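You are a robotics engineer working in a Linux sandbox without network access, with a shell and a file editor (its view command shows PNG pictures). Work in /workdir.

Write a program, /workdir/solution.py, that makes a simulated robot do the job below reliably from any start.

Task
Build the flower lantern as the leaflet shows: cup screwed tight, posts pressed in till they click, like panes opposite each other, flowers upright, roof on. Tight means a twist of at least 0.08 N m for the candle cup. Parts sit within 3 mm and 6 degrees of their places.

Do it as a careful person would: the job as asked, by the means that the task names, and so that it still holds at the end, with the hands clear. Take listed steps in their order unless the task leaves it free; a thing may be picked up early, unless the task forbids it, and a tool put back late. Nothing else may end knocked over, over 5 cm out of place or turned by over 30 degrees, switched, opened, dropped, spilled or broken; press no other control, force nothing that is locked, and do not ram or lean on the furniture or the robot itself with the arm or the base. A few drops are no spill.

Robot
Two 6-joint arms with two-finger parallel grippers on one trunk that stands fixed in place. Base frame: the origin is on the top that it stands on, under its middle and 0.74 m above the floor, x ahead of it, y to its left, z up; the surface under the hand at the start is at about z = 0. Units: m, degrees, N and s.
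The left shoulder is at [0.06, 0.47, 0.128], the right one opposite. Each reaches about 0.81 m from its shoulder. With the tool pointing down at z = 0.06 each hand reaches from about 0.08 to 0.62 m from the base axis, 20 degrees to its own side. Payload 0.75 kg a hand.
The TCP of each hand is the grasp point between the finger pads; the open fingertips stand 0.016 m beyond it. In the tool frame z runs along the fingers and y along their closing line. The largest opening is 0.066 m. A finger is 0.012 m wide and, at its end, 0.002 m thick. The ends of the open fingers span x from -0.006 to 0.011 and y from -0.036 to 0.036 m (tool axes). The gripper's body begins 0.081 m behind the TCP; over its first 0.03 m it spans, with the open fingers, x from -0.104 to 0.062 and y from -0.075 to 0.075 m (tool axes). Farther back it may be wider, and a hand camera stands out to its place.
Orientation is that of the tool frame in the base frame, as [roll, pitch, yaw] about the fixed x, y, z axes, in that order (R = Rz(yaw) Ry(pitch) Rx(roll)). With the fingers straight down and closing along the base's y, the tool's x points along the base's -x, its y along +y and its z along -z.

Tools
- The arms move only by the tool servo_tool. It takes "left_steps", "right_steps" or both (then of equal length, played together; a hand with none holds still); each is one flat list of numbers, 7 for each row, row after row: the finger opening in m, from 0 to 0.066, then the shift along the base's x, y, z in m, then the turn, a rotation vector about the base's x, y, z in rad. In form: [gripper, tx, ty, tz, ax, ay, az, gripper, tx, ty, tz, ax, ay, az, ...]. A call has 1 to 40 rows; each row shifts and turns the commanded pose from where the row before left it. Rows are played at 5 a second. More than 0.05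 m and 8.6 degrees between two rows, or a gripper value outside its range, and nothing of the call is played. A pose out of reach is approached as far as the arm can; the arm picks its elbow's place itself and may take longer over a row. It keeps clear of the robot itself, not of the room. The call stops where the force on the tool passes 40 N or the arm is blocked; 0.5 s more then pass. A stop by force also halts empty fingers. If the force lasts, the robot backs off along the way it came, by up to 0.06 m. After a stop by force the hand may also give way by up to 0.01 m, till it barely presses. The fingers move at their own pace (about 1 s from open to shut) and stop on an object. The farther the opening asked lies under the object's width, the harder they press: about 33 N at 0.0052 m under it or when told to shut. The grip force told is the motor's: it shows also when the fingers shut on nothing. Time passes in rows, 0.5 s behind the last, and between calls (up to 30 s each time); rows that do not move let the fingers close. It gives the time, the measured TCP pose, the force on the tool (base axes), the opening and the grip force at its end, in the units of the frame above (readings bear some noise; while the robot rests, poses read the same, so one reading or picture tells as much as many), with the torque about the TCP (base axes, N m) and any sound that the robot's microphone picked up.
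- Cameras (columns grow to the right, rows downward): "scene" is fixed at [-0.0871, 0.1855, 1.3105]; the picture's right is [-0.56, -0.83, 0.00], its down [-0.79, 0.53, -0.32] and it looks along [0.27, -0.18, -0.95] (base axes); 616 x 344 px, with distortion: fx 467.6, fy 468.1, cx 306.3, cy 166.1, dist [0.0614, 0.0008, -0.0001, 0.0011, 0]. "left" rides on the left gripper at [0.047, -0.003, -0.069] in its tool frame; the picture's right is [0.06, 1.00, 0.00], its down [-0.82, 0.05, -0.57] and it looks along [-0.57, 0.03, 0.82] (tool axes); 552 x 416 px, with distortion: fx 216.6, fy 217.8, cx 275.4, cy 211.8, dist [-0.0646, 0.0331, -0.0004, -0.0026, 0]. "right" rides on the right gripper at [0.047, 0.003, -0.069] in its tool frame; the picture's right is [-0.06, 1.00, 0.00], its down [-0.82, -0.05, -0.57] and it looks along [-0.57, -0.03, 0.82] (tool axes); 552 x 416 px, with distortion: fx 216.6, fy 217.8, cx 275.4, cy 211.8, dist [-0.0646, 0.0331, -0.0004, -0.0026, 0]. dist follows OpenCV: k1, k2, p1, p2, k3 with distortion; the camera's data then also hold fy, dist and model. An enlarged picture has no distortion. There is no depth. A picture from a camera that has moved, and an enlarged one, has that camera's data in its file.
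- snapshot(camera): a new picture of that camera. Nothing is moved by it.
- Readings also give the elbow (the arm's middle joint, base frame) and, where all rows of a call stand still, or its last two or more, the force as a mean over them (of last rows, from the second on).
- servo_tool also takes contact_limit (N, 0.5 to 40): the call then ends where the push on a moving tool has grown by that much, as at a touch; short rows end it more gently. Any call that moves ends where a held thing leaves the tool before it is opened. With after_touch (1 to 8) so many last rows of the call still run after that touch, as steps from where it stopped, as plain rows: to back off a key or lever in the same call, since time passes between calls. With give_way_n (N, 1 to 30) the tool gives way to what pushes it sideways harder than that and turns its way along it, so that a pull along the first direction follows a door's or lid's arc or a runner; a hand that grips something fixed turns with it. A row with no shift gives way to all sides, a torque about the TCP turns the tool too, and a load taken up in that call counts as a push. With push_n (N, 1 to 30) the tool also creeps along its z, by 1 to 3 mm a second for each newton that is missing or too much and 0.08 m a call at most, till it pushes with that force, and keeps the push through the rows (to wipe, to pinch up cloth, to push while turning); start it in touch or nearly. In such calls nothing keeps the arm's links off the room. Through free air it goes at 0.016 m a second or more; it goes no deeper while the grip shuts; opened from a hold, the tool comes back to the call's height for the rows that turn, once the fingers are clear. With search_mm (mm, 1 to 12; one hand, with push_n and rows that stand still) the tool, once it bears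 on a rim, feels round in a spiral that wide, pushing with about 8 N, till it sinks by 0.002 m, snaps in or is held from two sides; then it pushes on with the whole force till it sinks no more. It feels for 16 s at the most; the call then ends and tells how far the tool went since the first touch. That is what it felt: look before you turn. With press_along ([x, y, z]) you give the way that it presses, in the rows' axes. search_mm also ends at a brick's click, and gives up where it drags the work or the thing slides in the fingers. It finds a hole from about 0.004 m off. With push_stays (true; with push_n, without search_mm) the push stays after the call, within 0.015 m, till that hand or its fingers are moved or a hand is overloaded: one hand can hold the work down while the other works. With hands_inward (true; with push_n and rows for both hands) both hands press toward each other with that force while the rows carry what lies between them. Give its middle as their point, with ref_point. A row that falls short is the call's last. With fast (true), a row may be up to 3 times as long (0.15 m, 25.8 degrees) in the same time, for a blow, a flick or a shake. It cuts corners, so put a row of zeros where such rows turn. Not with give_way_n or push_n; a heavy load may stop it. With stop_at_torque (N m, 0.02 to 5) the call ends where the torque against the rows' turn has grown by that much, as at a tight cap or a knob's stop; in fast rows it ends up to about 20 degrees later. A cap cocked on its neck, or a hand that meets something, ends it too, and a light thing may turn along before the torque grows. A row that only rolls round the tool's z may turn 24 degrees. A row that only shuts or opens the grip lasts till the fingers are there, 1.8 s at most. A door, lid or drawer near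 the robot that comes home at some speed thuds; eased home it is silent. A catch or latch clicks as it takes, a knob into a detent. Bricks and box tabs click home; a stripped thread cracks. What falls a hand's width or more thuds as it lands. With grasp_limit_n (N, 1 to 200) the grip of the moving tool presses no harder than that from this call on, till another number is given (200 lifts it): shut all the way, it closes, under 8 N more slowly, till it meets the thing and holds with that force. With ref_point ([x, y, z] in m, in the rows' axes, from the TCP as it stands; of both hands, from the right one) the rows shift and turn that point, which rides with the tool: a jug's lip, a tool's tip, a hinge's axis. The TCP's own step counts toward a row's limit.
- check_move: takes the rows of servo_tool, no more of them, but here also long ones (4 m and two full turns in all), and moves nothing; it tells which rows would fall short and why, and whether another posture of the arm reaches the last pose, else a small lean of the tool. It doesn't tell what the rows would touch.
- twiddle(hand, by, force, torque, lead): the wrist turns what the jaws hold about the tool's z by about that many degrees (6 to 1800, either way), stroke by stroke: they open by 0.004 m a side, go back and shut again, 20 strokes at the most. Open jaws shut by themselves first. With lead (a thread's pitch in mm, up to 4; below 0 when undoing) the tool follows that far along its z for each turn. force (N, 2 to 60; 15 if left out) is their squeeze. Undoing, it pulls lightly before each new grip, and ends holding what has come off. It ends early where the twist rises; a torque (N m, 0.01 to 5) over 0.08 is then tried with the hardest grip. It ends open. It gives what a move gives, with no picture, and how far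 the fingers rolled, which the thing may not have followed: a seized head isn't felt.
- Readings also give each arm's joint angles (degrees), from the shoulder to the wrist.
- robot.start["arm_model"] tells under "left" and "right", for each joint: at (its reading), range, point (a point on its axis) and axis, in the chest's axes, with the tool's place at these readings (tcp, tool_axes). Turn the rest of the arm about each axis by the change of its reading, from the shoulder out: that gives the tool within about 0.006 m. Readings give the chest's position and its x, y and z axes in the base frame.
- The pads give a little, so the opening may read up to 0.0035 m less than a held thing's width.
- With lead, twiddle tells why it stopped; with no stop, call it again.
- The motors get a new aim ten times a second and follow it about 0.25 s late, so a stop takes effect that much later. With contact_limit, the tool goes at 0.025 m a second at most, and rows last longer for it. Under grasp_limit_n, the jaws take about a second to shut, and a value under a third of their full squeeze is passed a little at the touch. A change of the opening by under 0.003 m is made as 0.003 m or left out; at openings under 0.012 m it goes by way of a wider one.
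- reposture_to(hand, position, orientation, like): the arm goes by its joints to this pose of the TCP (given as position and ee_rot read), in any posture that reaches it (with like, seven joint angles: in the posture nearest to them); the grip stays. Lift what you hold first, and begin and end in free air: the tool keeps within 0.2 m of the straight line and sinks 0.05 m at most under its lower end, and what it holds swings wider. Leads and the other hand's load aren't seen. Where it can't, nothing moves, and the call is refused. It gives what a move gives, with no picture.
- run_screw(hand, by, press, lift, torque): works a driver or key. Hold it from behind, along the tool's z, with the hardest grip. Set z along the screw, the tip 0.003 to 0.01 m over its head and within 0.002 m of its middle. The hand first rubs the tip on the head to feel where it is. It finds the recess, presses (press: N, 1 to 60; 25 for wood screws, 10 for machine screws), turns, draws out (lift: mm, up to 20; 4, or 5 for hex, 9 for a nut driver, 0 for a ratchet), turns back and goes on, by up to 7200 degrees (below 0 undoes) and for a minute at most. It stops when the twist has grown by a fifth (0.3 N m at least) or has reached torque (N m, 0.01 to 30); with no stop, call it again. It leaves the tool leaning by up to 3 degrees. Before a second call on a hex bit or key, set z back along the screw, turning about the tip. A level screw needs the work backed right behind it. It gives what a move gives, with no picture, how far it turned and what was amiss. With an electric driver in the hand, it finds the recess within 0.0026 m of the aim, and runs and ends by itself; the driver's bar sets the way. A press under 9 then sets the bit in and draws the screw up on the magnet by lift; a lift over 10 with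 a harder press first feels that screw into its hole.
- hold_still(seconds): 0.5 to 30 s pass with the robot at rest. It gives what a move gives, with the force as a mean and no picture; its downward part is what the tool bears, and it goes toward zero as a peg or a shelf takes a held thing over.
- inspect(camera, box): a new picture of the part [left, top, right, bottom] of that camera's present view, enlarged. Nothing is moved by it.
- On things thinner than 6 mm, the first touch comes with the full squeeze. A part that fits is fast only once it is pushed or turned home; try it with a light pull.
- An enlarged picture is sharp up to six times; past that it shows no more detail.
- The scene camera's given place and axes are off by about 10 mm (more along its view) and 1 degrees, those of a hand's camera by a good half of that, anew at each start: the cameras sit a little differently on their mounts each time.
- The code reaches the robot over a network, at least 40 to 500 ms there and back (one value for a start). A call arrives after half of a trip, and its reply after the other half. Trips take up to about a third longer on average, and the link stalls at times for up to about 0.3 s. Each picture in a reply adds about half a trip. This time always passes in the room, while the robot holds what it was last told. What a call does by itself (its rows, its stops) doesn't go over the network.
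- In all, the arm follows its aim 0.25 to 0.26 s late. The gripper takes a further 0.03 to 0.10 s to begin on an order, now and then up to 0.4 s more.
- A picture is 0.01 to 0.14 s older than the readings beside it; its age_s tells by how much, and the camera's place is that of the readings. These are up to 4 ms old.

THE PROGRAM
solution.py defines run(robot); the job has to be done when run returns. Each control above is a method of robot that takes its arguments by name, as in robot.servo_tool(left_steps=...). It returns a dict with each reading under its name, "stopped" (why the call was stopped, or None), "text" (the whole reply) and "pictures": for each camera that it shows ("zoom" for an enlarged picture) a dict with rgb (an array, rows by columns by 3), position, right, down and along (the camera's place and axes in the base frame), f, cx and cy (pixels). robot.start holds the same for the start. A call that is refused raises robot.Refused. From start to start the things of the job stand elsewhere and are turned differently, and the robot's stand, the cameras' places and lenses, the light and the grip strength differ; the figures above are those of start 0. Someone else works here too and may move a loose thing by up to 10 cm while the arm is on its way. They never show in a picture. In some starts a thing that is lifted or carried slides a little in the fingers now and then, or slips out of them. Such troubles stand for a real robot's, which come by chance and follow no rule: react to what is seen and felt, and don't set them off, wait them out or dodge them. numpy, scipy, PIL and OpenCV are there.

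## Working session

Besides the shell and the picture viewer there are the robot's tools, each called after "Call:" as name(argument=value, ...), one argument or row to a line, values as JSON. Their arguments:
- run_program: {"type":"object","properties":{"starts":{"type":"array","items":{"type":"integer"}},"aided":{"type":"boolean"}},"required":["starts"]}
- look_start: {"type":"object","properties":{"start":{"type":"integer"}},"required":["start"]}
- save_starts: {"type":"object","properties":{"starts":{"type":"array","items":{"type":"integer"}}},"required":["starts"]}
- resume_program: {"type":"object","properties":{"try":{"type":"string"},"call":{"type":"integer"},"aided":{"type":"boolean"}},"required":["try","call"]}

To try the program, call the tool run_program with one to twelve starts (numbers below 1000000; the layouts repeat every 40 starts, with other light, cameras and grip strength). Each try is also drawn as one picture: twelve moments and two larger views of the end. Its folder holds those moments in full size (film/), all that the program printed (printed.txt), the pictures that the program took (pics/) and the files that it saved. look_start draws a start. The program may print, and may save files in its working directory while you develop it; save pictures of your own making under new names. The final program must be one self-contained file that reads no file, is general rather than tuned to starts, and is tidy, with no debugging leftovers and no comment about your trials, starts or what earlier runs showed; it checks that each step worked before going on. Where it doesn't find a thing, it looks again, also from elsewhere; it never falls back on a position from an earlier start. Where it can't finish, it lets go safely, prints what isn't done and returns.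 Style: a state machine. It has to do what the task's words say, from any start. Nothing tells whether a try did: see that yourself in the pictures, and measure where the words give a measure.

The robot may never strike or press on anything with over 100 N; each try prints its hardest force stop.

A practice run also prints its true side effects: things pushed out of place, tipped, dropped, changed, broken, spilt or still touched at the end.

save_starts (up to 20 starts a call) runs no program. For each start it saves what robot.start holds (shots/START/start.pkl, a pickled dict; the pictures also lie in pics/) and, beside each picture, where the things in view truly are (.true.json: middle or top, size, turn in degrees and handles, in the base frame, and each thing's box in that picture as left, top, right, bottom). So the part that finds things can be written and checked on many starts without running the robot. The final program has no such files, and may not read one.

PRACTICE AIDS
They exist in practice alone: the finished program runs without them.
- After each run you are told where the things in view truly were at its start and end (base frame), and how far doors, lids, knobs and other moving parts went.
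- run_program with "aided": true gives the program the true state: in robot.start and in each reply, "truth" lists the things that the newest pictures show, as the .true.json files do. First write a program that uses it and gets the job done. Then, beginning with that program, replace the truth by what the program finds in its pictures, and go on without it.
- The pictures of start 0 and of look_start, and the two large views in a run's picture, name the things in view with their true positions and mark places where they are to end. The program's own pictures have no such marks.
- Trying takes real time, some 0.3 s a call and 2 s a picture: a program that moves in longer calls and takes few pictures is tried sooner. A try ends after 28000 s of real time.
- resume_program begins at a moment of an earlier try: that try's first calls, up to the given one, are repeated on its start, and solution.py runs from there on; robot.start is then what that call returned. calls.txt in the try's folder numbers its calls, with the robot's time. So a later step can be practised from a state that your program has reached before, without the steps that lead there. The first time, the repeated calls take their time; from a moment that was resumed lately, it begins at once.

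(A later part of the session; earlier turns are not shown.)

```bash
cd /workdir && cat src/g_scene.py exp/devlib.py
```

```text
# ---------------------------------------------------------------- the scene

class Colour:
    """A material's look: its redness and yellowness, how widely they vary, and its range of lightness."""

    def __init__(self, hue, width, lightness=(15, 256)):
        self.hue, self.width, self.lightness = np.array(hue), np.array(width), lightness

    def likeness(self, colours):
        lit = (colours[:, 0] > self.lightness[0]) & (colours[:, 0] < self.lightness[1])
        return lit * np.exp(-0.5 * (((colours[:, 1:] - self.hue) / self.width) ** 2).sum(1))


GREY = Colour((0.03, 0.02), (0.08, 0.06), (40, 160))
GREEN = Colour((0.0, 0.14), (0.05, 0.08))
BROWN = Colour((0.53, 0.39), (0.14, 0.11), (15, 125))
GOLD = Colour((0.46, 0.72), (0.2, 0.13))
YELLOW = Colour((0.16, 0.56), (0.17, 0.14), (100, 256))
WHITE = Colour((0.04, 0.04), (0.08, 0.06), (100, 256))
PALE = Colour((0.12, 0.01), (0.15, 0.07), (100, 256))


class Kind:
    """What the parts of one kind have in common.

    width is their size between the fingers and opening that of the fingers round them.  At the height entry
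    over its seat a part can first touch the lantern, and below the height guided it is surely on its way in.
    It looks the same when turned about its z by the angle symmetry.
    """

    def __init__(self, shape, colour, symmetry, height, width, opening, entry, guided):
        self.shape, self.colour, self.symmetry = shape, colour, symmetry
        self.height, self.width, self.opening, self.entry, self.guided = mm(height, width, opening, entry, guided)
        self.balls = np.column_stack([shape.table[::11, :3], np.zeros(len(shape.table[::11]))])

    def fits(self, gap):
        """Whether fingers that have shut to this gap hold such a part."""
        return max(self.width - 5 * MM, 1 * MM) < gap < self.width + 2.5 * MM

    def is_started(self, T, goal):
        """Whether a part at pose T is in its seat, though maybe not home."""
        x, y, z = apply(inv(goal), T[:3, 3])
        return np.hypot(x, y) < 4 * MM and z < self.guided and T[2, 2] > 0.99

    def outline(self, T):
        return apply(T, self.balls[::3, :3])

    def copies(self, T):
        return [T @ turn(EZ, about) for about in range(0, 360, self.symmetry)]


CUP = Kind(cup_shape(), GOLD, 15, height=26, width=45.5, opening=66, entry=8.2, guided=5.5)
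CANDLE = Kind(candle_shape(), YELLOW, 15, height=56, width=38, opening=62, entry=13.5, guided=8)
POST = Kind(post_shape(), BROWN, 90, height=139, width=16, opening=38, entry=11.5, guided=8)
PANE = Kind(pane_shape(), PALE, 180, height=112, width=3, opening=22, entry=130, guided=105)
ROOF = Kind(roof_shape(), BROWN, 180, height=58, width=16, opening=42, entry=12.2, guided=7)


class Part(Body):
    """A part of the lantern: lost, stored in the rack or a stand, loose, or fitted at its seat."""

    def __init__(self, kind, name, T=None):
        super().__init__(kind.shape, T, spread(mm(1, 1, 0.3), np.array([1, 1, 1.5])), name)
        self.kind, self.seat, self.store = kind, None, T
        self.stored = self.examined = T is not None


class Scene:
    """All that is known of the things on the table, kept up to date from the hand cameras.

    The body lantern is the plinth with all that has been fitted to it.
    """

    CREEP = spread(mm(0.2, 0.2, 0.02), np.array([0.01, 0.01, 0.15]))

    def __init__(self, robot):
        self.arms = [Arm(robot, 'left'), Arm(robot, 'right')]
        self.board = self.lantern = None
        self.parts, self.leaflets = [], []

    def jolt(self):
        """Notes that the lantern, which stands loose, may have been pushed."""
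        self.lantern.cov = spread(mm(2, 2, 0.02), np.array([0.01, 0.01, 2.5]))

    def other(self, arm):
        return self.arms[arm is self.arms[0]]

    def set_seat(self, part, seat):
        """Makes a part one with the lantern, or takes it out again if seat is None."""
        if seat is None:
            part.T = self.lantern.T @ part.seat
        part.seat, self.lantern.shape = seat, plinth_shape()
        for fitted in self.parts:
            if fitted.seat is not None:
                self.lantern.shape.attach(fitted.shape, fitted.seat, edges=fitted.kind is POST)

    def is_over_board(self, point):
        return (np.abs(apply(inv(self.board.T), point)[:2]) < BOARD_HALF).all()

    def bodies(self):
        for arm in self.arms:
            if arm.held:
                arm.held.T = arm.tool @ arm.grip
        return [body for body in (self.board, self.lantern, *(part for part in self.parts if part.seat is None))
                if body and (body is self.board or not body.lost)]

    def surroundings(self, near=()):
        """The table, the robot's own feet, the leaflets, and the zone of the neighbouring work to the left.

        That zone draws back from the points in near, where the job's own things lie.
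        """
        fixed = Shape()
        fixed.box((0, 0, -0.5), (4, 4, 1), edges=False)
        fixed.rod((-0.01, 0, 0), (-0.03, 0, 1), 50 * MM)
        for arm in self.arms:
            foot = arm.kin.shoulder * (1, 1, 0)
            fixed.rod(foot, arm.kin.shoulder + mm(0, 0, 30), 75 * MM)
            fixed.rod(foot, foot + mm(0, 0, 12), 105 * MM)
        corners = apply(self.board.T, [(x * BOARD_HALF[0], BOARD_HALF[1], 0) for x in (-1, 1)])
        border = max([corners[:, 1].max() + 45 * MM, *(point[1] + 70 * MM for point in near)])
        fixed.box((0.35, border + 0.2, 0), (0.3, 0.4, 0.096), edges=False)
        fixed.box((0.35, border + 0.18, 0), (0.3, 0.4, 2 * BOARD_TOP), edges=False)
        return [Body(fixed, np.eye(4)), *self.leaflets]

    def obstacles(self, without=(), extra=(), near=()):
        return Obstacles([body for body in self.bodies() if body not in without] + self.surroundings(near) + [*extra])

    def zoom_box(self, view, points):
        """A box of the picture's own proportions round some points, or None if enlarging it is no use."""
        pixels = view.project(points)
        pixels = pixels[view.clear(pixels)]
        if len(pixels) < 3:
            return None
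        size = np.array([view.width, view.height])
        share = max(((np.ptp(pixels, axis=0) + 24) / size).max(), 1 / 5)
        corner = np.clip((pixels.min(0) + pixels.max(0) - size * share) / 2, 0, size * (1 - share))
        return np.r_[corner, corner + size * share] if share < 0.75 else None

    def shoot(self, arms, focus=None):
        """New pictures from these arms, with enlarged ones of the points in focus."""
        views = []
        for arm in arms:
            picture = arm.picture()
            eye = arm.eye(arm.q)
            own = [arm.view(picture, eye, arm.gap)]
            box = None if focus is None else self.zoom_box(own[0], focus)
            if box is not None:
                own.append(arm.view(arm.picture(box), eye, arm.gap))
            for view in own:
                view.hiders = [self.other(arm).body()]
            views += own
        return views

    def marks(self):
        stored = [part for part in self.parts if part.stored]
        return [body for body in (self.board, self.lantern, *stored) if not body.lost]

    def try_calibration(self, view):
        """Fits a view's camera alone, and tells how much of the board it then finds."""
        fit = Fit([(view, mark) for mark in self.marks()], [view.eye], self.bodies(), tries=8000)
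        found, count = fit.seen_by(view.eye)
        return found / (count + 40)

    def calibrate(self, views, tries=1500):
        """Finds the cameras' poses from the board and the lantern, and lets the arms learn from them."""
        eyes, before = list(dict.fromkeys(view.eye for view in views)), self.lantern.T
        fit = Fit(list(itertools.product(views, self.marks())), [*eyes, self.lantern], self.bodies(), tries=tries)
        if fit.support.get(self.lantern, 0) > 0.5 and fit.count[self.lantern] > 30:
            self.lantern.cov = fit.covariance(self.lantern) + self.CREEP
        else:
            self.lantern.T = before
        for eye, prior in zip(eyes, fit.prior):
            found, count = fit.seen_by(eye)
            if count > 60 and found > 0.55 * count:
                eye.arm.sightings.append((eye.q, *fit.evidence(eye)))
                eye.arm.learn()
                eye.cov = fit.covariance(eye) + spread(0.4 * MM, 0.05)
            else:
                eye.T = prior
        return fit

    def look(self, arms, focus=None, doubted=None):
        """New calibrated views.  What they should show plainly but do not is marked as lost.

        A thing that has twice been missed so, and was in its place after all, is merely hard to see.
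        """
        views = self.shoot(arms, focus)
        if not self.board.lost:
            fit = self.calibrate(views)
            count = sum(fit.count.values())
            self.board.lost = count > 200 and sum(fit.support[mark] * fit.count[mark] for mark in fit.count) < 0.4 * count
        if self.board.lost:
            return views
        exempt = [self.board, doubted, *(arm.held for arm in self.arms)]
        for body in self.bodies():
            if body not in exempt and body.alarms < 2 and self.is_missing(body, views):
                body.lost = True
                body.alarms += 1
        return views

    def missing(self):
        return [body for body in (self.board, self.lantern, *self.parts) if body.lost]

    def insist(self):
        """Nothing goes on while something may be anywhere."""
        for body in self.missing():
            raise Trouble(f'the {body.name} is not where it was')

    def is_missing(self, body, views):
        wide = list({view.eye: view for view in reversed(views)}.values())
        if sum(len(Match(view, body, self.bodies()).at) for view in wide) < 60:
            return False
        return self.measure(body, wide, body.cov + spread(1 * MM, 1), tries=400).support < 0.35

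    def measure(self, part, views, cov, T=None, tries=1500, lenient=False):
        """Fits a part to calibrated views, from where it is thought to be.  Gives the fitted body.

        A lenient fit allows for the cameras' poses being slightly off.
        """
        hiders = [body for body in self.bodies() if body is not part]
        body = Body(part.shape, part.T if T is None else T, cov)
        eyes = list(dict.fromkeys(view.eye for view in views)) if lenient else []
        fit = Fit([(view, body) for view in views], [body, *eyes], hiders, tries=tries)
        for eye, prior in zip(eyes, fit.prior[1:]):
            eye.T = prior
        body.cov = fit.covariance(body)
        body.support, body.count = fit.support[body], fit.count[body]
        return body


# ---------------------------------------------------------------- DEV
import pickle,time,copy,traceback
np.set_printoptions(precision=2,suppress=True,linewidth=200)
T0=time.time()
LOGF=open('log.txt','w'); R=[None]
def log(*a): print(*a,file=LOGF,flush=True)
def N(): return '#%d'%len(R[0].calls)
def six(T): return (as_six(T)*[1e3,1e3,1e3,57.3,57.3,57.3]).round(1).tolist()
class Rec:
    def __init__(s,robot): s.r=robot; s.start=robot.start; s.Refused=robot.Refused; s.calls=[]; s.last=robot.start
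    def __getattr__(s,name):
        def f(**k):
            try: r=getattr(s.r,name)(**k)
            except s.Refused as e: s.calls.append((name,k,dict(refused=str(e),pictures={}))); raise
            c=dict(r); c['pictures']={n:{a:b for a,b in p.items() if a!='rgb'} for n,p in r.get('pictures',{}).items()}
            s.calls.append((name,k,c))
            if 'time' in r and 'left_position' in r: s.last=r
            extra=[(a,b) for a,b in r.items() if a in('heard',) or 'reach' in a or 'short' in a]
            if r.get('stopped') or extra: log('   ',N(),name,'STOP '+str(r.get('stopped'))[:200] if r.get('stopped') else '',str(extra)[:150])
            return r
        return f
    def save(s): pickle.dump((s.start,s.calls),open('calls.pkl','wb')); pickle.dump(STATES,open('states.pkl','wb')); log('cpu',round(time.process_time()),'wall',round(time.time()-T0))
def wrap(cls,name,after=None,before=None):
    f=getattr(cls,name)
    @functools.wraps(f)
    def g(s,*a,**k):
        if before: before(s,*a,**k)
        r=f(s,*a,**k)
        if after: after(r,s,*a,**k)
        return r
    setattr(cls,name,g)
TRACE=[None,None,[]]
def _trace(r,s,*a,**k):
    if TRACE[0] is not None and s.held:
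        o=inv(TRACE[1].goal(TRACE[0]))@s.tool@s.grip; TRACE[2].append('%.1f,%.1f,%.1f|%.0f'%(*(o[:3,3]*1e3),s.push))
wrap(Arm,'play',_trace)
def traced(name):
    f=getattr(Handler,name)
    def g(s,way,*a,**k):
        TRACE[:]=[way,s,[]]; r='exc'
        try: r=f(s,way,*a,**k); return r
        finally: log('  ',name,N(),r,' '.join(TRACE[2][-2 if name=='hover' else 0:]),'(%d)'%len(TRACE[2])); TRACE[0]=None
    setattr(Handler,name,g)
for n in('sink','press','hover'): traced(n)
QUIET=[0]
def quiet(cls,name):
    f=getattr(cls,name)
    def g(*a,**k):
        QUIET[0]+=1
        try: return f(*a,**k)
        finally: QUIET[0]-=1
    setattr(cls,name,g)
quiet(Finder,'best_fit'); quiet(Finder,'find_lantern'); quiet(Finder,'survey')
_measure=Scene.measure
def measure(s,part,views,cov,T=None,tries=1500,**k):
    T0=part.T if T is None else T; b=_measure(s,part,views,cov,T,tries,**k)
    if not QUIET[0] and (tries!=400 or b.support<0.55): log('   measure' if tries!=400 else '   LOW',getattr(part,'name','lantern'),N(),six(inv(T0)@b.T),'sup %.2f n %.0f'%(b.support,b.count))
    return b
Scene.measure=measure
wrap(Scene,'calibrate',lambda f,s,*a,**k:QUIET[0] or log('   calib',N(),*['%s %.1f/%.1f %d/%d'%(e.arm.hand[0],apart(p,e.T)[0]*1e3,apart(p,e.T)[1],*f.seen_by(e)) for e,p in zip(f.free[:-1],f.prior)],'pl %.2f'%f.support.get(s.lantern,0),[six(inv(s.board.T)@s.lantern.T)[i] for i in(0,1,5)]))
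wrap(Finder,'best_fit',lambda b,s,p,*a:log('   found',p.name,N(),b and '%s tilt %.0f sup %.2f/%d score %.2f'%(b.T[:3,3]*1e3,angle(b.T[:3,2],EZ),b.support,b.count,b.score)))
wrap(Finder,'survey',lambda v,s,*a:log('survey',six(s.scene.board.T),[len(a.sightings) for a in s.scene.arms],''.join(p.name[0] for p in s.scene.parts[4:8])))
wrap(Finder,'wick_evidence',lambda r,*a:log('   wick %.2f'%r))
wrap(Handler,'tighten',lambda r,*a:log('   twist',r))
wrap(Handler,'screw_stroke',lambda r,s,w:log('   stroke',N(),r,'z %.1f'%(w.part.T[2,3]*1e3-30.4),'push',w.arm.push,'twist',w.arm.twist,'gap %.1f'%(w.arm.gap*1e3)))
wrap(Handler,'pick',lambda r,s,w:log('   picked',N(),'gap %.1f'%(w.arm.gap*1e3),'grip',R[0].last[w.arm.hand+'_grasp_force']))
wrap(Scene,'set_seat',before=lambda s,p,seat:log('RESULT',p.name,N(),six(inv(s.lantern.T@seat)@p.T)))
for n in('survey','search','carry','set_down','insert','screw','press','lower','check','finish','recover','give_up'): wrap(Job,n,before=lambda s,n=n:log('>',n,N(),'t',R[0].last['time']))
wrap(Job,'fetch',before=lambda s:log('== fetch',N(),s.way.part.name,s.way.arm.hand,'direct' if s.way.seat is not None else 'rest','cost %.1f tilt %.0f short %.0f'%(s.way.cost,angle(s.way.grasp[:3,2],-EZ),s.way.short*1e3)))
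_print=print
def print(*a,**k):
    _print(*a,**k)
    if 'file' not in k: _print('!!',*a,N(),file=LOGF,flush=True)
STATES={}
def _state(s,arms,focus=None):
    STATES[len(R[0].calls)]=copy.deepcopy(dict(board=s.board.T,lantern=(s.lantern.T,s.lantern.cov),parts=[([CUP,CANDLE,POST,PANE,ROOF].index(p.kind),{k:v for k,v in p.__dict__.items() if k not in('kind','shape')}) for p in s.parts],
          arms=[dict({k:v for k,v in a.__dict__.items() if k not in('robot','kin','held','sightings')},held=None if a.held is None else s.parts.index(a.held)) for a in s.arms],args=([s.arms.index(a) for a in arms],focus)))
    for v,a in zip(STATES[len(R[0].calls)]['arms'],s.arms): v['sightings']=list(a.sightings)
wrap(Scene,'shoot',before=_state)
def run(robot):
    R[0]=robot=Rec(robot)
    try: Job(robot).run()
    except Exception: log(traceback.format_exc()); raise
    finally: robot.save()
```

```bash
cd /workdir && cat src/f_arm.py src/a_geometry.py
```

```text
# ---------------------------------------------------------------- arms

OPEN = 66 * MM


class Trouble(Exception):
    """A step did not work out."""


def camera_pose(picture):
    u, _, v = np.linalg.svd(np.column_stack([picture['right'], picture['down'], picture['along']]))
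    return pose(u @ v, picture['position'])


class Arm:
    """An arm with its camera.  Poses given to it are true ones: it learns how far its readings are off.

    The errors are those of the shoulder's pose, of the six joints' zeros and of the camera's mount.
    """

    PRIOR = np.r_[mm(12, 12, 6), np.array([0.4, 0.4, 3, 1, 0.7, 0.5, 3, 1.5, 3]) * DEG,
                  mm(0.5, 0.5, 0.5), np.ones(3) * 0.15 * DEG]
    JITTER = spread(0.25 * MM, 0.05)
    LEVERS = np.array([0.55, 0.55, 0.45, 0.2, 0.25, 0.15])
    GUARDED = mm((0, 34, -66, 61), (0, -34, -66, 61), (0, 33, 1, 33), (0, -33, 1, 33))

    def __init__(self, robot, hand):
        self.robot, self.hand = robot, hand
        self.kin = Kinematics(robot.start, hand)
        self.forget()
        self.opening = OPEN
        self.held = self.grip = None
        self.sag, self.heard, self.barred, self.astray = np.zeros(6), '', [], True
        self.note(robot.start)
        self.told_mount = inv(self.read) @ camera_pose(robot.start['pictures'][hand])
        self.seen_mount, self.aim = self.told_mount, self.read
        self.take_command()

    def forget(self):
        self.errors, self.cov, self.base = np.zeros(18), np.diag(self.PRIOR ** 2), np.eye(4)
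        self.sightings = []

    def note(self, reply):
        self.readings = reply
        turned = Rotation.from_euler('xyz', reply[self.hand + '_ee_rot'], degrees=True)
        self.q = np.radians(reply[self.hand + '_joint angles'])[Kinematics.JOINTS]
        self.gap, self.push = reply[self.hand + '_finger_gap'], reply[self.hand + '_ft_force'][2]
        self.twist = reply[self.hand + '_torque'][2]
        self.heard += str(reply.get('heard', ''))
        self.read = pose(turned.as_matrix(), reply[self.hand + '_position'])
        finer = self.kin.inverse(self.read)
        if finer is not None and np.abs(finer - self.q).max() < 3 * DEG:
            self.q = finer

    def call(self, control, **arguments):
        reply = getattr(self.robot, control)(**arguments)
        self.note(reply)
        return reply

    # -- where the arm truly is

    @property
    def mount(self):
        return self.seen_mount @ nudge(self.errors[12:])

    @property
    def tool(self):
        return self.tool_at(self.q)

    def tool_at(self, q):
        return self.base @ self.kin.forward(q + self.errors[6:12])

    def joints(self, T):
        """The readings at which the tool truly has this pose, or None."""
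        q = self.kin.inverse(inv(self.base) @ T)
        return None if q is None else q - self.errors[6:12]

    def eye_at(self, q):
        """The camera's pose, and how it changes (in its own axes) with each of the errors."""
        T, points, axes = self.kin.chain(q + self.errors[6:12])
        eye = self.base @ T @ self.mount
        points = np.vstack([[self.kin.shoulder] * 3, points])
        axes = np.vstack([np.eye(3), axes]) @ self.base[:3, :3].T
        slopes = np.zeros((6, 18))
        slopes[:3, :3] = eye[:3, :3].T
        slopes[:3, 3:12] = (np.cross(axes, eye[:3, 3] - apply(self.base, points)) @ eye[:3, :3]).T
        slopes[3:, 3:12] = (axes @ eye[:3, :3]).T
        slopes[:, 12:] = np.eye(6)
        return eye, slopes

    def eye(self, q):
        T, slopes = self.eye_at(q)
        eye = Body(None, T, slopes @ self.cov @ slopes.T + self.JITTER)
        eye.arm, eye.q = self, q
        return eye

    def learn(self):
        """Fits the errors to the sightings: joint readings, the camera's pose as seen, and its covariance."""
        for _ in range(3):
            stiffness = np.diag(self.PRIOR ** -2)
            pull = -stiffness @ self.errors
            for q, seen, cov in self.sightings:
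                eye, slopes = self.eye_at(q)
                miss = as_six(inv(eye) @ seen)
                weight = np.linalg.inv(cov + self.JITTER + 0.1 * slopes @ self.cov @ slopes.T)
                trust = 1 / (1 + miss @ weight @ miss / 20)
                weight = np.linalg.inv(cov + self.JITTER) * trust
                stiffness += slopes.T @ weight @ slopes
                pull += slopes.T @ weight @ miss
            self.cov = np.linalg.inv(stiffness)
            self.errors = self.errors + self.cov @ pull
            self.base = shift(*self.kin.shoulder) @ nudge(self.errors[:6]) @ shift(*-self.kin.shoulder)

    def balls(self, q, gap):
        """The gripper, the forearm and the top of the upper arm as balls."""
        T, points, _ = self.kin.chain(q + self.errors[6:12])
        links = np.vstack([np.linspace(points[3], points[2], 7)[1:], np.linspace(points[2], points[1], 7)[1:3]])
        return carry(self.base, np.vstack([carry(T, hand_balls(round(gap / MM))),
                                           np.column_stack([links, np.full(len(links), 42 * MM)])]))

    def leeway(self, q):
        """How far a posture is from those at which the robot holds the hand back from the arm's own foot."""
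        balls = carry(self.kin.forward(q), self.GUARDED)
        beyond = np.c_[np.linalg.norm(balls[:, :2] - self.kin.shoulder[:2], axis=1), balls[:, 2]] - mm(98, 76)
        guarded = np.linalg.norm(np.maximum(beyond, 0), axis=1) - balls[:, 3]
        return min([*guarded, *(norm((q - barred) * self.LEVERS) - 20 * MM for barred in self.barred)])

    def body(self, postures=None):
        """The arm as an obstacle, as it stands or in the given postures."""
        shape = Shape()
        shape.balls = np.vstack([self.balls(q, self.gap) for q in postures or [self.q]])
        return Body(shape, np.eye(4))

    # -- pictures

    def picture(self, box=None):
        if box is None:
            self.call('hold_still', seconds=0.5)
            reply = self.robot.snapshot(camera=self.hand)
        else:
            reply = self.robot.inspect(camera=self.hand, box=[int(round(side)) for side in box])
        return next(iter(reply['pictures'].values()))

    def view(self, picture, eye, gap):
        view = View(picture, eye)
        for side in (-1, 1):
            for points in finger_points(side, gap):
                view.block(apply(inv(self.mount), points), 3 * view.focal[0] / 216)
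        return view

    # -- moves

    def take_command(self):
        """Commands the pose that the arm has, in free air, so that the commanded pose is known from here on."""
        position, orientation, like = (self.readings[f'{self.hand}_{name}']
                                       for name in ('position', 'ee_rot', 'joint angles'))
        aim, self.astray = self.read, False
        try:
            self.call('reposture_to', hand=self.hand, position=position, orientation=orientation, like=like)
        except self.robot.Refused:
            return
        self.aim = aim

    @property
    def lag(self):
        """How far each joint's command is ahead of its reading."""
        aimed = self.kin.inverse(self.aim)
        return self.sag if aimed is None else (aimed - self.q + np.pi) % (2 * np.pi) - np.pi

    def play(self, aims, still=0, **options):
        """Leads the commanded pose through the given poses."""
        aims = [*aims] + [[self.aim, *aims][-1]] * still
        for first in range(0, len(aims), 40):
            chunk = aims[first:first + 40]
            steps = [float(value) for A, B in zip([self.aim, *chunk], chunk)
                     for value in (self.opening, *(B[:3, 3] - A[:3, 3]), *rotvec(B @ inv(A)))]
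            reply = self.call('servo_tool', **{self.hand + '_steps': steps}, **options)
            if reply['stopped']:
                self.aim, self.astray = self.read, True
                break
            if 'out of reach' in reply['text']:
                self.aim, self.astray = self.kin.forward(self.q + self.sag), True
                if "robot's body" in reply['text']:
                    self.barred.append(self.q)
                raise Trouble(f'the {self.hand} arm is held back')
            self.aim = chunk[-1]
        return reply

    def move(self, aims, still=0):
        stopped = self.play(aims, still)['stopped']
        if stopped:
            raise Trouble(stopped)

    def step(self, change, pace=12 * MM, still=0):
        """Changes the joints' commands; the commanded pose goes straight, by about pace in each row."""
        goal = self.kin.forward(self.q + self.lag + change)
        distance, turned = apart(self.aim, goal)
        n = int(max(distance / pace, turned / 5)) + 1
        self.move([blend(self.aim, goal, k / n) for k in range(1, n + 1)], still)

    def line(self, T, pace=12 * MM, still=0):
        """Moves the tool straight to a pose."""
        q = self.joints(T)
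        if q is None:
            raise Trouble('a pose is out of reach')
        self.step(q - self.q, pace, still)

    def rise(self, height):
        """Raises the tool by a height at least: straight, or by the shoulder alone at the end of its reach."""
        goal = raised(self.tool, height + 3 * MM)
        for _ in range(5):
            missing = goal[2, 3] - self.tool[2, 3]
            if missing < 3 * MM:
                break
            if self.kin.slack(self.joints(goal)) > 2:
                self.line(goal, pace=8 * MM)
            else:
                self.step(-np.eye(6)[1] * missing / norm(goal[:2, 3] - self.kin.shoulder[:2]), pace=8 * MM)

    def roll(self, degrees, pace, **options):
        """Turns the tool about its own z, by about pace degrees in each row."""
        n = int(abs(degrees) / pace) + 1
        return self.play([self.aim @ turn(EZ, degrees * k / n) for k in range(1, n + 1)], **options)

    def follow(self, postures):
        """Moves the joints through the given postures."""
        aims, postures = [], [self.q + self.lag] + [q + self.sag for q in postures]
        for a, b in zip(postures, postures[1:]):
            n = int(max(np.abs(b - a) @ self.LEVERS / (40 * MM), np.abs(b - a).sum() / (8 * DEG))) + 1
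            aims += [self.kin.forward(a + (b - a) * k / n) for k in range(1, n + 1)]
        self.move(aims, still=1)
        self.sag += 0.3 * (np.clip(self.lag, -2 * DEG, 2 * DEG) - self.sag)

    def miss(self, T, points):
        """How far the worst of some points (in the tool's frame) is off sideways, and their mean height error."""
        off = apply(self.tool, points) - apply(T, points)
        return np.linalg.norm(off[:, :2], axis=1).max(), off[:, 2].mean()

    def settle(self, T, points=((0, 0, 0),), sideways=1 * MM, upright=2 * MM, tries=12):
        """Repeats the move to a pose till the soft joints have come near enough."""
        for _ in range(tries):
            across, height = self.miss(T, points)
            if across < sideways and abs(height) < upright:
                return True
            self.line(raised(T, height) if abs(height) < upright else T)
        return False

    def relax(self):
        """Takes back the part of the command that only strains against something."""
        self.step(self.sag - self.lag)

    def set_fingers(self, opening):
        self.opening = opening
        self.play([], still=2)
"""Builds the flower lantern with two arms, guided by the hand cameras.

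Every part is found by fitting its edges to pictures.  The same fits calibrate the arms as the job
goes on.  A planner picks the hand and the grasp for each part, and a state machine works through the
leaflet's steps and checks each of them.  Lengths are in metres, poses are 4 x 4 matrices.
"""
import functools
import itertools

import cv2
import numpy as np
from scipy.ndimage import binary_closing, label
from scipy.spatial.distance import cdist
from scipy.spatial.transform import Rotation

MM = 1e-3
DEG = np.pi / 180
EX, EY, EZ = np.eye(3)


# ---------------------------------------------------------------- poses

def unit(v):
    v = np.asarray(v, float)
    return v / (np.linalg.norm(v, axis=-1, keepdims=True) + 1e-12)


def norm(v):
    return float(np.linalg.norm(v))


def pose(rotation=None, position=None):
    T = np.eye(4)
    if rotation is not None:
        T[:3, :3] = rotation
    if position is not None:
        T[:3, 3] = position
    return T


def shift(x=0.0, y=0.0, z=0.0):
    return pose(position=(x, y, z))


def rodrigues(vector):
    return cv2.Rodrigues(np.array(vector, float))[0]


def rotvec(R):
    return Rotation.from_matrix(R[:3, :3]).as_rotvec()


def turn(axis, degrees):
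    return pose(rodrigues(unit(axis) * degrees * DEG))


def inv(T):
    return pose(T[:3, :3].T, -T[:3, :3].T @ T[:3, 3])


def apply(T, points):
    return np.asarray(points, float) @ T[:3, :3].T + T[:3, 3]


def carry(T, balls):
    """Balls (centre and radius) moved by T."""
    return np.column_stack([apply(T, balls[:, :3]), balls[:, 3]])


def nudge(six):
    """The pose made of a shift and a rotation vector."""
    return pose(rodrigues(six[3:]), six[:3])


def as_six(T):
    return np.r_[T[:3, 3], rotvec(T)]


def moved(T, offset):
    """T shifted along the base's axes."""
    return pose(T[:3, :3], T[:3, 3] + offset)


def raised(T, height):
    return moved(T, EZ * height)


def backed(T, distance):
    return T @ shift(z=-distance)


def blend(A, B, share):
    return pose(rodrigues(rotvec(B @ inv(A)) * share) @ A[:3, :3], A[:3, 3] + (B[:3, 3] - A[:3, 3]) * share)


def apart(A, B):
    """Distance and angle (degrees) between two poses."""
    return norm(A[:3, 3] - B[:3, 3]), norm(rotvec(A[:3, :3] @ B[:3, :3].T)) / DEG


def angle(u, v):
    return float(np.arccos(np.clip(unit(u) @ unit(v), -1, 1))) / DEG


def heading(v):
    return float(np.arctan2(v[1], v[0])) / DEG


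def align(u, v):
    """The least rotation that takes direction u to direction v."""
    axis = np.cross(u, v)
    if norm(axis) < 1e-9:
        axis = np.cross(u, EX if abs(unit(u)[0]) < 0.9 else EY)
    return turn(axis, angle(u, v))


def frame(z, y):
    """The orientation with this z axis whose y axis is nearest to the given one."""
    z = unit(z)
    x = unit(np.cross(y, z))
    return np.column_stack([x, np.cross(z, x), z])


def nearest(poses, T):
    return min(poses, key=lambda other: apart(other, T)[1])


def skew(v):
    return np.array([[0, -v[2], v[1]], [v[2], 0, -v[0]], [-v[1], v[0], 0.0]])


def spread(position, degrees):
    """Covariance of a pose from its standard deviations, one for all axes or one for each."""
    return np.diag(np.r_[np.ones(3) * position, np.ones(3) * degrees * DEG] ** 2)



def spread_about(T, cov):
    """A body's covariance in its own axes, from one that is given at the pose T in those axes."""
    R = T[:3, :3]
    change = np.block([[R, skew(T[:3, 3]) @ R], [np.zeros((3, 3)), R]])
    return change @ cov @ change.T
```

```bash
cd /workdir && cat src/d_things.py src/b_kinematics.py; cat tmp/ed.py; cat tmp/sum.py
```

```text
# ---------------------------------------------------------------- the things of the job
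# The board's frame lies on the table under the plinth's middle: x away from the robot, y to its left.
# A part's frame lies in the middle of its foot, with z up.

BOARD_TOP = 10.8 * MM
BOARD_HALF = np.array([140, 340]) * MM
PLINTH_TOP = 30.4 * MM
STUD_TOP = 38.6 * MM
PITCH = 48 * MM            # from the lantern's middle to a post, along x and along y
CORNERS = [(1, -1), (-1, -1), (1, 1), (-1, 1)]
RACK_PLACES = [np.array([x, 305]) * MM for x in (-85, -25, 35, 95)]
STAND_PLACES = [np.array(p) * MM for p in ((60, -155), (-60, -155), (60, -280), (-60, -280))]


def mm(*values):
    return np.array(values, float) * MM


def board_shape():
    """The felt's rim, with the rack and the stands that are fixed to it."""
    shape = Shape()
    for out, reach, half in ((EX, 140.4, 340), (-EX, 140.4, 340), (EY, 340.3, 140), (-EY, 340.3, 140)):
        middle, along = (out * reach + EZ * 9.9) * MM, np.cross(EZ, out) * half * MM
        shape.edge(middle - along, middle + along, EZ, -out, FELT, crease=-0.4)
    shape.box(mm(0, 0, 0), mm(280, 680, 2 * 10.8 - 1), edges=False)
    shape.box(mm(5, 305, 16), mm(215, 35, 10.4), BEECH, crease=0.3)
    for x, y in STAND_PLACES:
        shape.box((x, y, 18.3 * MM), mm(23.7, 69.6, 15), BEECH, crease=0.3)
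    return shape


def plinth_shape():
    shape = Shape()
    shape.box(mm(0, 0, 20.5), mm(130, 130, 19.5), SLATE)
    for x, y in CORNERS:
        shape.square_hole(np.array([x * PITCH, y * PITCH, PLINTH_TOP]), 10.2 * MM, crease=-1.5)
    shape.rod(EZ * PLINTH_TOP, mm(0, 0, 37.7), 3.05 * MM, BRASS, ends=(False, True))
    return shape


def cup_shape():
    shape = Shape()
    shape.rod(mm(0, 0, 9), mm(0, 0, 25.7), 22.75 * MM, BRASS)
    shape.rod(mm(0, 0, 0), mm(0, 0, 9), 14.1 * MM, BRASS, ends=(True, False))
    shape.ring(mm(0, 0, 25.7), EZ, 20.5 * MM, ANY, crease=-1.0, hole=True)
    return shape


def candle_shape():
    shape = Shape()
    shape.rod(mm(0, 0, 0), mm(0, 0, 52.2), 18.9 * MM, BRASS)
    shape.ring(mm(0, 0, 54.8), EZ, 17 * MM, BRASS)
    return shape


def post_shape():
    shape = Shape()
    shape.box(mm(0, 0, 69.4), mm(16, 16, 114.8), WALNUT, skip=[(2, -1), (2, 1)])
    for out, side in itertools.product((EX, EY, -EX, -EY), (-1, 1)):
        across = np.cross(EZ, out) * side
        lip, top = (out * 8 + across * 1.7) * MM, (out * 8 + EZ * 126.8) * MM
        shape.edge(lip + mm(0, 0, 20), lip + mm(0, 0, 118), out, -across, DARK, crease=-0.7)
        shape.edge(top + across * 4.2 * MM, top + across * 7.9 * MM, EZ, out, WALNUT)
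    shape.rod(mm(0, 0, 126.8), mm(0, 0, 137), 3.5 * MM, BRASS, ends=(False, True))
    shape.ring(mm(0, 0, 139), EZ, 1.75 * MM, BRASS)
    return shape


def pane_shape():
    shape = Shape()
    shape.box(mm(0, 0, 56), mm(3.05, 87.1, 112), PAPER, crease=0.1)
    return shape


def roof_shape():
    shape = Shape()
    shape.box(mm(0, 0, 4.7), mm(129.9, 129.9, 9.4), WALNUT)
    shape.square_hole(mm(0, 0, 9.4), 54 * MM, ANY)
    for x, y in CORNERS:
        shape.ring(np.array([x * PITCH, y * PITCH, 9.4 * MM]), EZ, 3.65 * MM, DARK, crease=-1.0, hole=True)
    shape.rod(mm(0, -22.1, 49.9), mm(0, 22.1, 49.9), 7.85 * MM)
    for side in (-1, 1):
        shape.rod(mm(0, side * 40.1, 9.4), mm(0, side * 40.1, 40), 2.15 * MM, BRASS, ends=(False, False))
    return shape


def leaflet_body(foot, right, left):
    """The room that a leaflet takes, from where its foot is.  It leans back."""
    shape = Shape()
    shape.box((0.1, 0, 0.15), (0.2, left - right, 0.3), edges=False)
    return Body(shape, shift(foot, (left + right) / 2) @ turn(EY, 27))


def finger_points(side, gap):
    """Corners of a finger in the tool's frame: those of its blade and those of its root."""
    blade = mm((8.8, 0, 14.7), (-1.1, 0, 14.7), (8.8, 1.4, 14.7), (-1.1, 1.4, 14.7), (17, 4, -27), (17, 20, -27),
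               (-30, 8, -66), (-30, 36, -66), (5, 8, -66), (5, 36, -66))
    arc = np.radians([-30, 0, 30, 60, 90, 130, 180])
    root = mm(*[(14 + 17 * np.sin(a), y, -46 + 17 * np.cos(a)) for a in arc for y in (3, 42)])
    return [(points + (0, gap / 2, 0)) * (1, side, 1) for points in (blade, root)]


def finger_shape(gap):
    """The straight parts of the fingers' outline, as the hand's own camera sees them."""
    shape = Shape()
    for side in (-1, 1):
        near, far, outer = finger_points(side, gap)[0][:3]
        for a, b, inward in ((outer, outer + mm(6.26, side * 14.33, -32), (-1, -side * 0.3, -0.6)),
                             (near, far, (0, side, -0.3)),
                             (far, far + mm(-19.82, side * 5.48, -55), (0.3, side, 0))):
            shape.edge(a, b, (0.57, 0, -0.82), unit(inward), DARK, crease=-1.0)
    return shape



@functools.lru_cache(maxsize=None)
def hand_balls(gap):
    """The gripper as balls in the tool's frame, for an opening in whole millimetres."""
    balls = [(50, 0, -80, 15), (30, 0, -85, 9), (-10, 0, -115, 36), (-60, 0, -125, 22), (-85, 6, -120, 26),
             (-85, -6, -120, 26), (-100, 6, -115, 23), (-100, -6, -115, 23), (0, 0, -160, 38), (0, 0, -200, 44)]
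    balls += [(0, y, -85, 20) for y in np.linspace(-59, 59, 7)]
    balls += [(x, y, -91, 13) for x in (-14, 14) for y in np.linspace(-66, 66, 9)]
    for side in (-1, 1):
        balls += [(x, side * (gap / 2 + 16), -62, 13) for x in (-7, 7)]
        for back in (1.2, 6, 12, 20, 29, 39, 50, 61):
            inner, outer = 0.1 * back, min(1.4 + 0.45 * back, 27)
            radius = (outer - inner) / 2
            balls += [(x, side * (gap / 2 + inner + radius), 14.7 - back, radius)
                      for x in np.linspace(-1.1 - 0.36 * back + radius, 8.8 + 0.33 * back - radius, 4)]
    return mm(*balls)

# ---------------------------------------------------------------- arm kinematics

def _about_y(a):
    c, s = np.cos(a), np.sin(a)
    return np.array([[c, 0, s], [0, 1, 0], [-s, 0, c]])


def _about_z(a):
    c, s = np.cos(a), np.sin(a)
    return np.array([[c, -s, 0], [s, c, 0], [0, 0, 1]])


class Kinematics:
    """One arm's six joints (radians), with the link lengths that the robot tells."""

    JOINTS = [0, 1, 3, 4, 5, 6]

    def __init__(self, start, hand):
        model = start['arm_model'][hand]
        points, axes = np.array(model['point']), np.array(model['axis'])
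        self.sense = np.sign(axes[0][2])
        self.shoulder = np.round(points[1] + start['chest position'], 3)
        self.upper = norm(points[3] - points[1])
        self.fore = norm(points[5] - points[3])
        self.hand = norm(model['tcp'] - points[5])
        link = points[3] - points[1]
        outward = np.cross(axes[1], EZ)
        self.bend = np.arctan2(link @ outward, link[2]) - model['at'][1] * DEG
        self.limits = np.array(model['range'])[self.JOINTS] * DEG

    def chain(self, q):
        """The tool's pose, and a point and the axis of every joint."""
        R1 = _about_z(self.sense * q[0])
        elbow = self.shoulder + R1 @ _about_y(q[1] + self.bend)[:, 2] * self.upper
        R3 = R1 @ _about_y(q[1] + q[2])
        wrist = elbow + R3[:, 2] * self.fore
        R4 = R3 @ _about_z(self.sense * q[3])
        R6 = R4 @ _about_y(q[4]) @ _about_z(self.sense * q[5])
        points = np.array([self.shoulder, self.shoulder, elbow, wrist, wrist, wrist])
        axes = np.array([self.sense * EZ, R1[:, 1], R1[:, 1], self.sense * R3[:, 2], R4[:, 1], self.sense * R6[:, 2]])
        return pose(R6, wrist + R6[:, 2] * self.hand), points, axes

    def forward(self, q):
        return self.chain(q)[0]

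    def jacobian(self, q):
        """Shift of the TCP and turn of the tool, in base axes, for each joint."""
        T, points, axes = self.chain(q)
        return np.vstack([np.cross(axes, T[:3, 3] - points).T, axes.T])

    def inverse(self, T):
        """Joint angles with the elbow up and the wrist bent down, or None out of reach."""
        w = T[:3, 3] - T[:3, 2] * self.hand - self.shoulder
        reach = norm(w)
        cosine = (reach ** 2 - self.upper ** 2 - self.fore ** 2) / (2 * self.upper * self.fore)
        if abs(cosine) >= 1:
            return None
        knee = np.arccos(cosine)
        lean = np.arctan2(np.hypot(w[0], w[1]), w[2]) - np.arctan2(self.fore * np.sin(knee),
                                                                   self.upper + self.fore * cosine)
        swing = np.arctan2(w[1], w[0])
        W = (_about_z(swing) @ _about_y(lean + knee)).T @ T[:3, :3]
        return np.array([self.sense * swing, lean - self.bend, knee + self.bend,
                         self.sense * np.arctan2(W[1, 2], W[0, 2]), np.arccos(np.clip(W[2, 2], -1, 1)),
                         self.sense * np.arctan2(W[2, 1], -W[2, 0])])

    def slack(self, q):
        """How far (degrees) a posture is from the joints' ends and from the singular postures."""
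        if q is None:
            return -90.0
        ends = np.minimum(q - self.limits[:, 0], self.limits[:, 1] - q).min()
        return min(ends, q[2] - self.bend - 8 * DEG, q[4] - 10 * DEG, 125 * DEG - abs(q[3]),
                   164 * DEG - q[2], 130 * DEG - abs(q[0])) / DEG

def sub(f,a,b):
    f='/workdir/src/'+f+'.py' if '/' not in f else f
    s=open(f).read(); assert s.count(a)==1,(f,a,s.count(a)); open(f,'w').write(s.replace(a,b))
def between(f,a,b,new):
    f='/workdir/src/'+f+'.py' if '/' not in f else f; s=open(f).read(); i=s.index(a); j=s.index(b,i); open(f,'w').write(s[:i]+new+s[j:])
import sys,glob,re
for d in sorted(glob.glob(f'/workdir/runs/{sys.argv[1]}_start*'),key=lambda d:int(d.split('start')[1])):
    L=open(d+'/log.txt').read().split('\n'); out=[]; ins=False
    for l in L:
        if l.startswith('== fetch'): w=l.split(); out.append(' '+{'cup':'U','candle':'C','post':'P','lavender':'L','heather':'H','roof':'R'}[w[3]]+('l' if ' left ' in l else 'r')+('' if 'direct' in l else '~'))
        if l.startswith('> '): ins=l.startswith('> insert')
        if ins and l.startswith('   sink') and 'False' in l: out.append('x')
        if l.startswith('   stroke'): out.append('.')
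        if l.startswith('   twist'): out.append('(%s)'%l.split()[1])
        if l.startswith('!! Setback'): out.append('!')
        if 'Traceback' in l: out.append(' CRASH')
    print(d.split('start')[1].rjust(3),''.join(out),'OK' if any('is built' in l for l in L) else 'FAIL',L[-2] if len(L)>1 else '')
```

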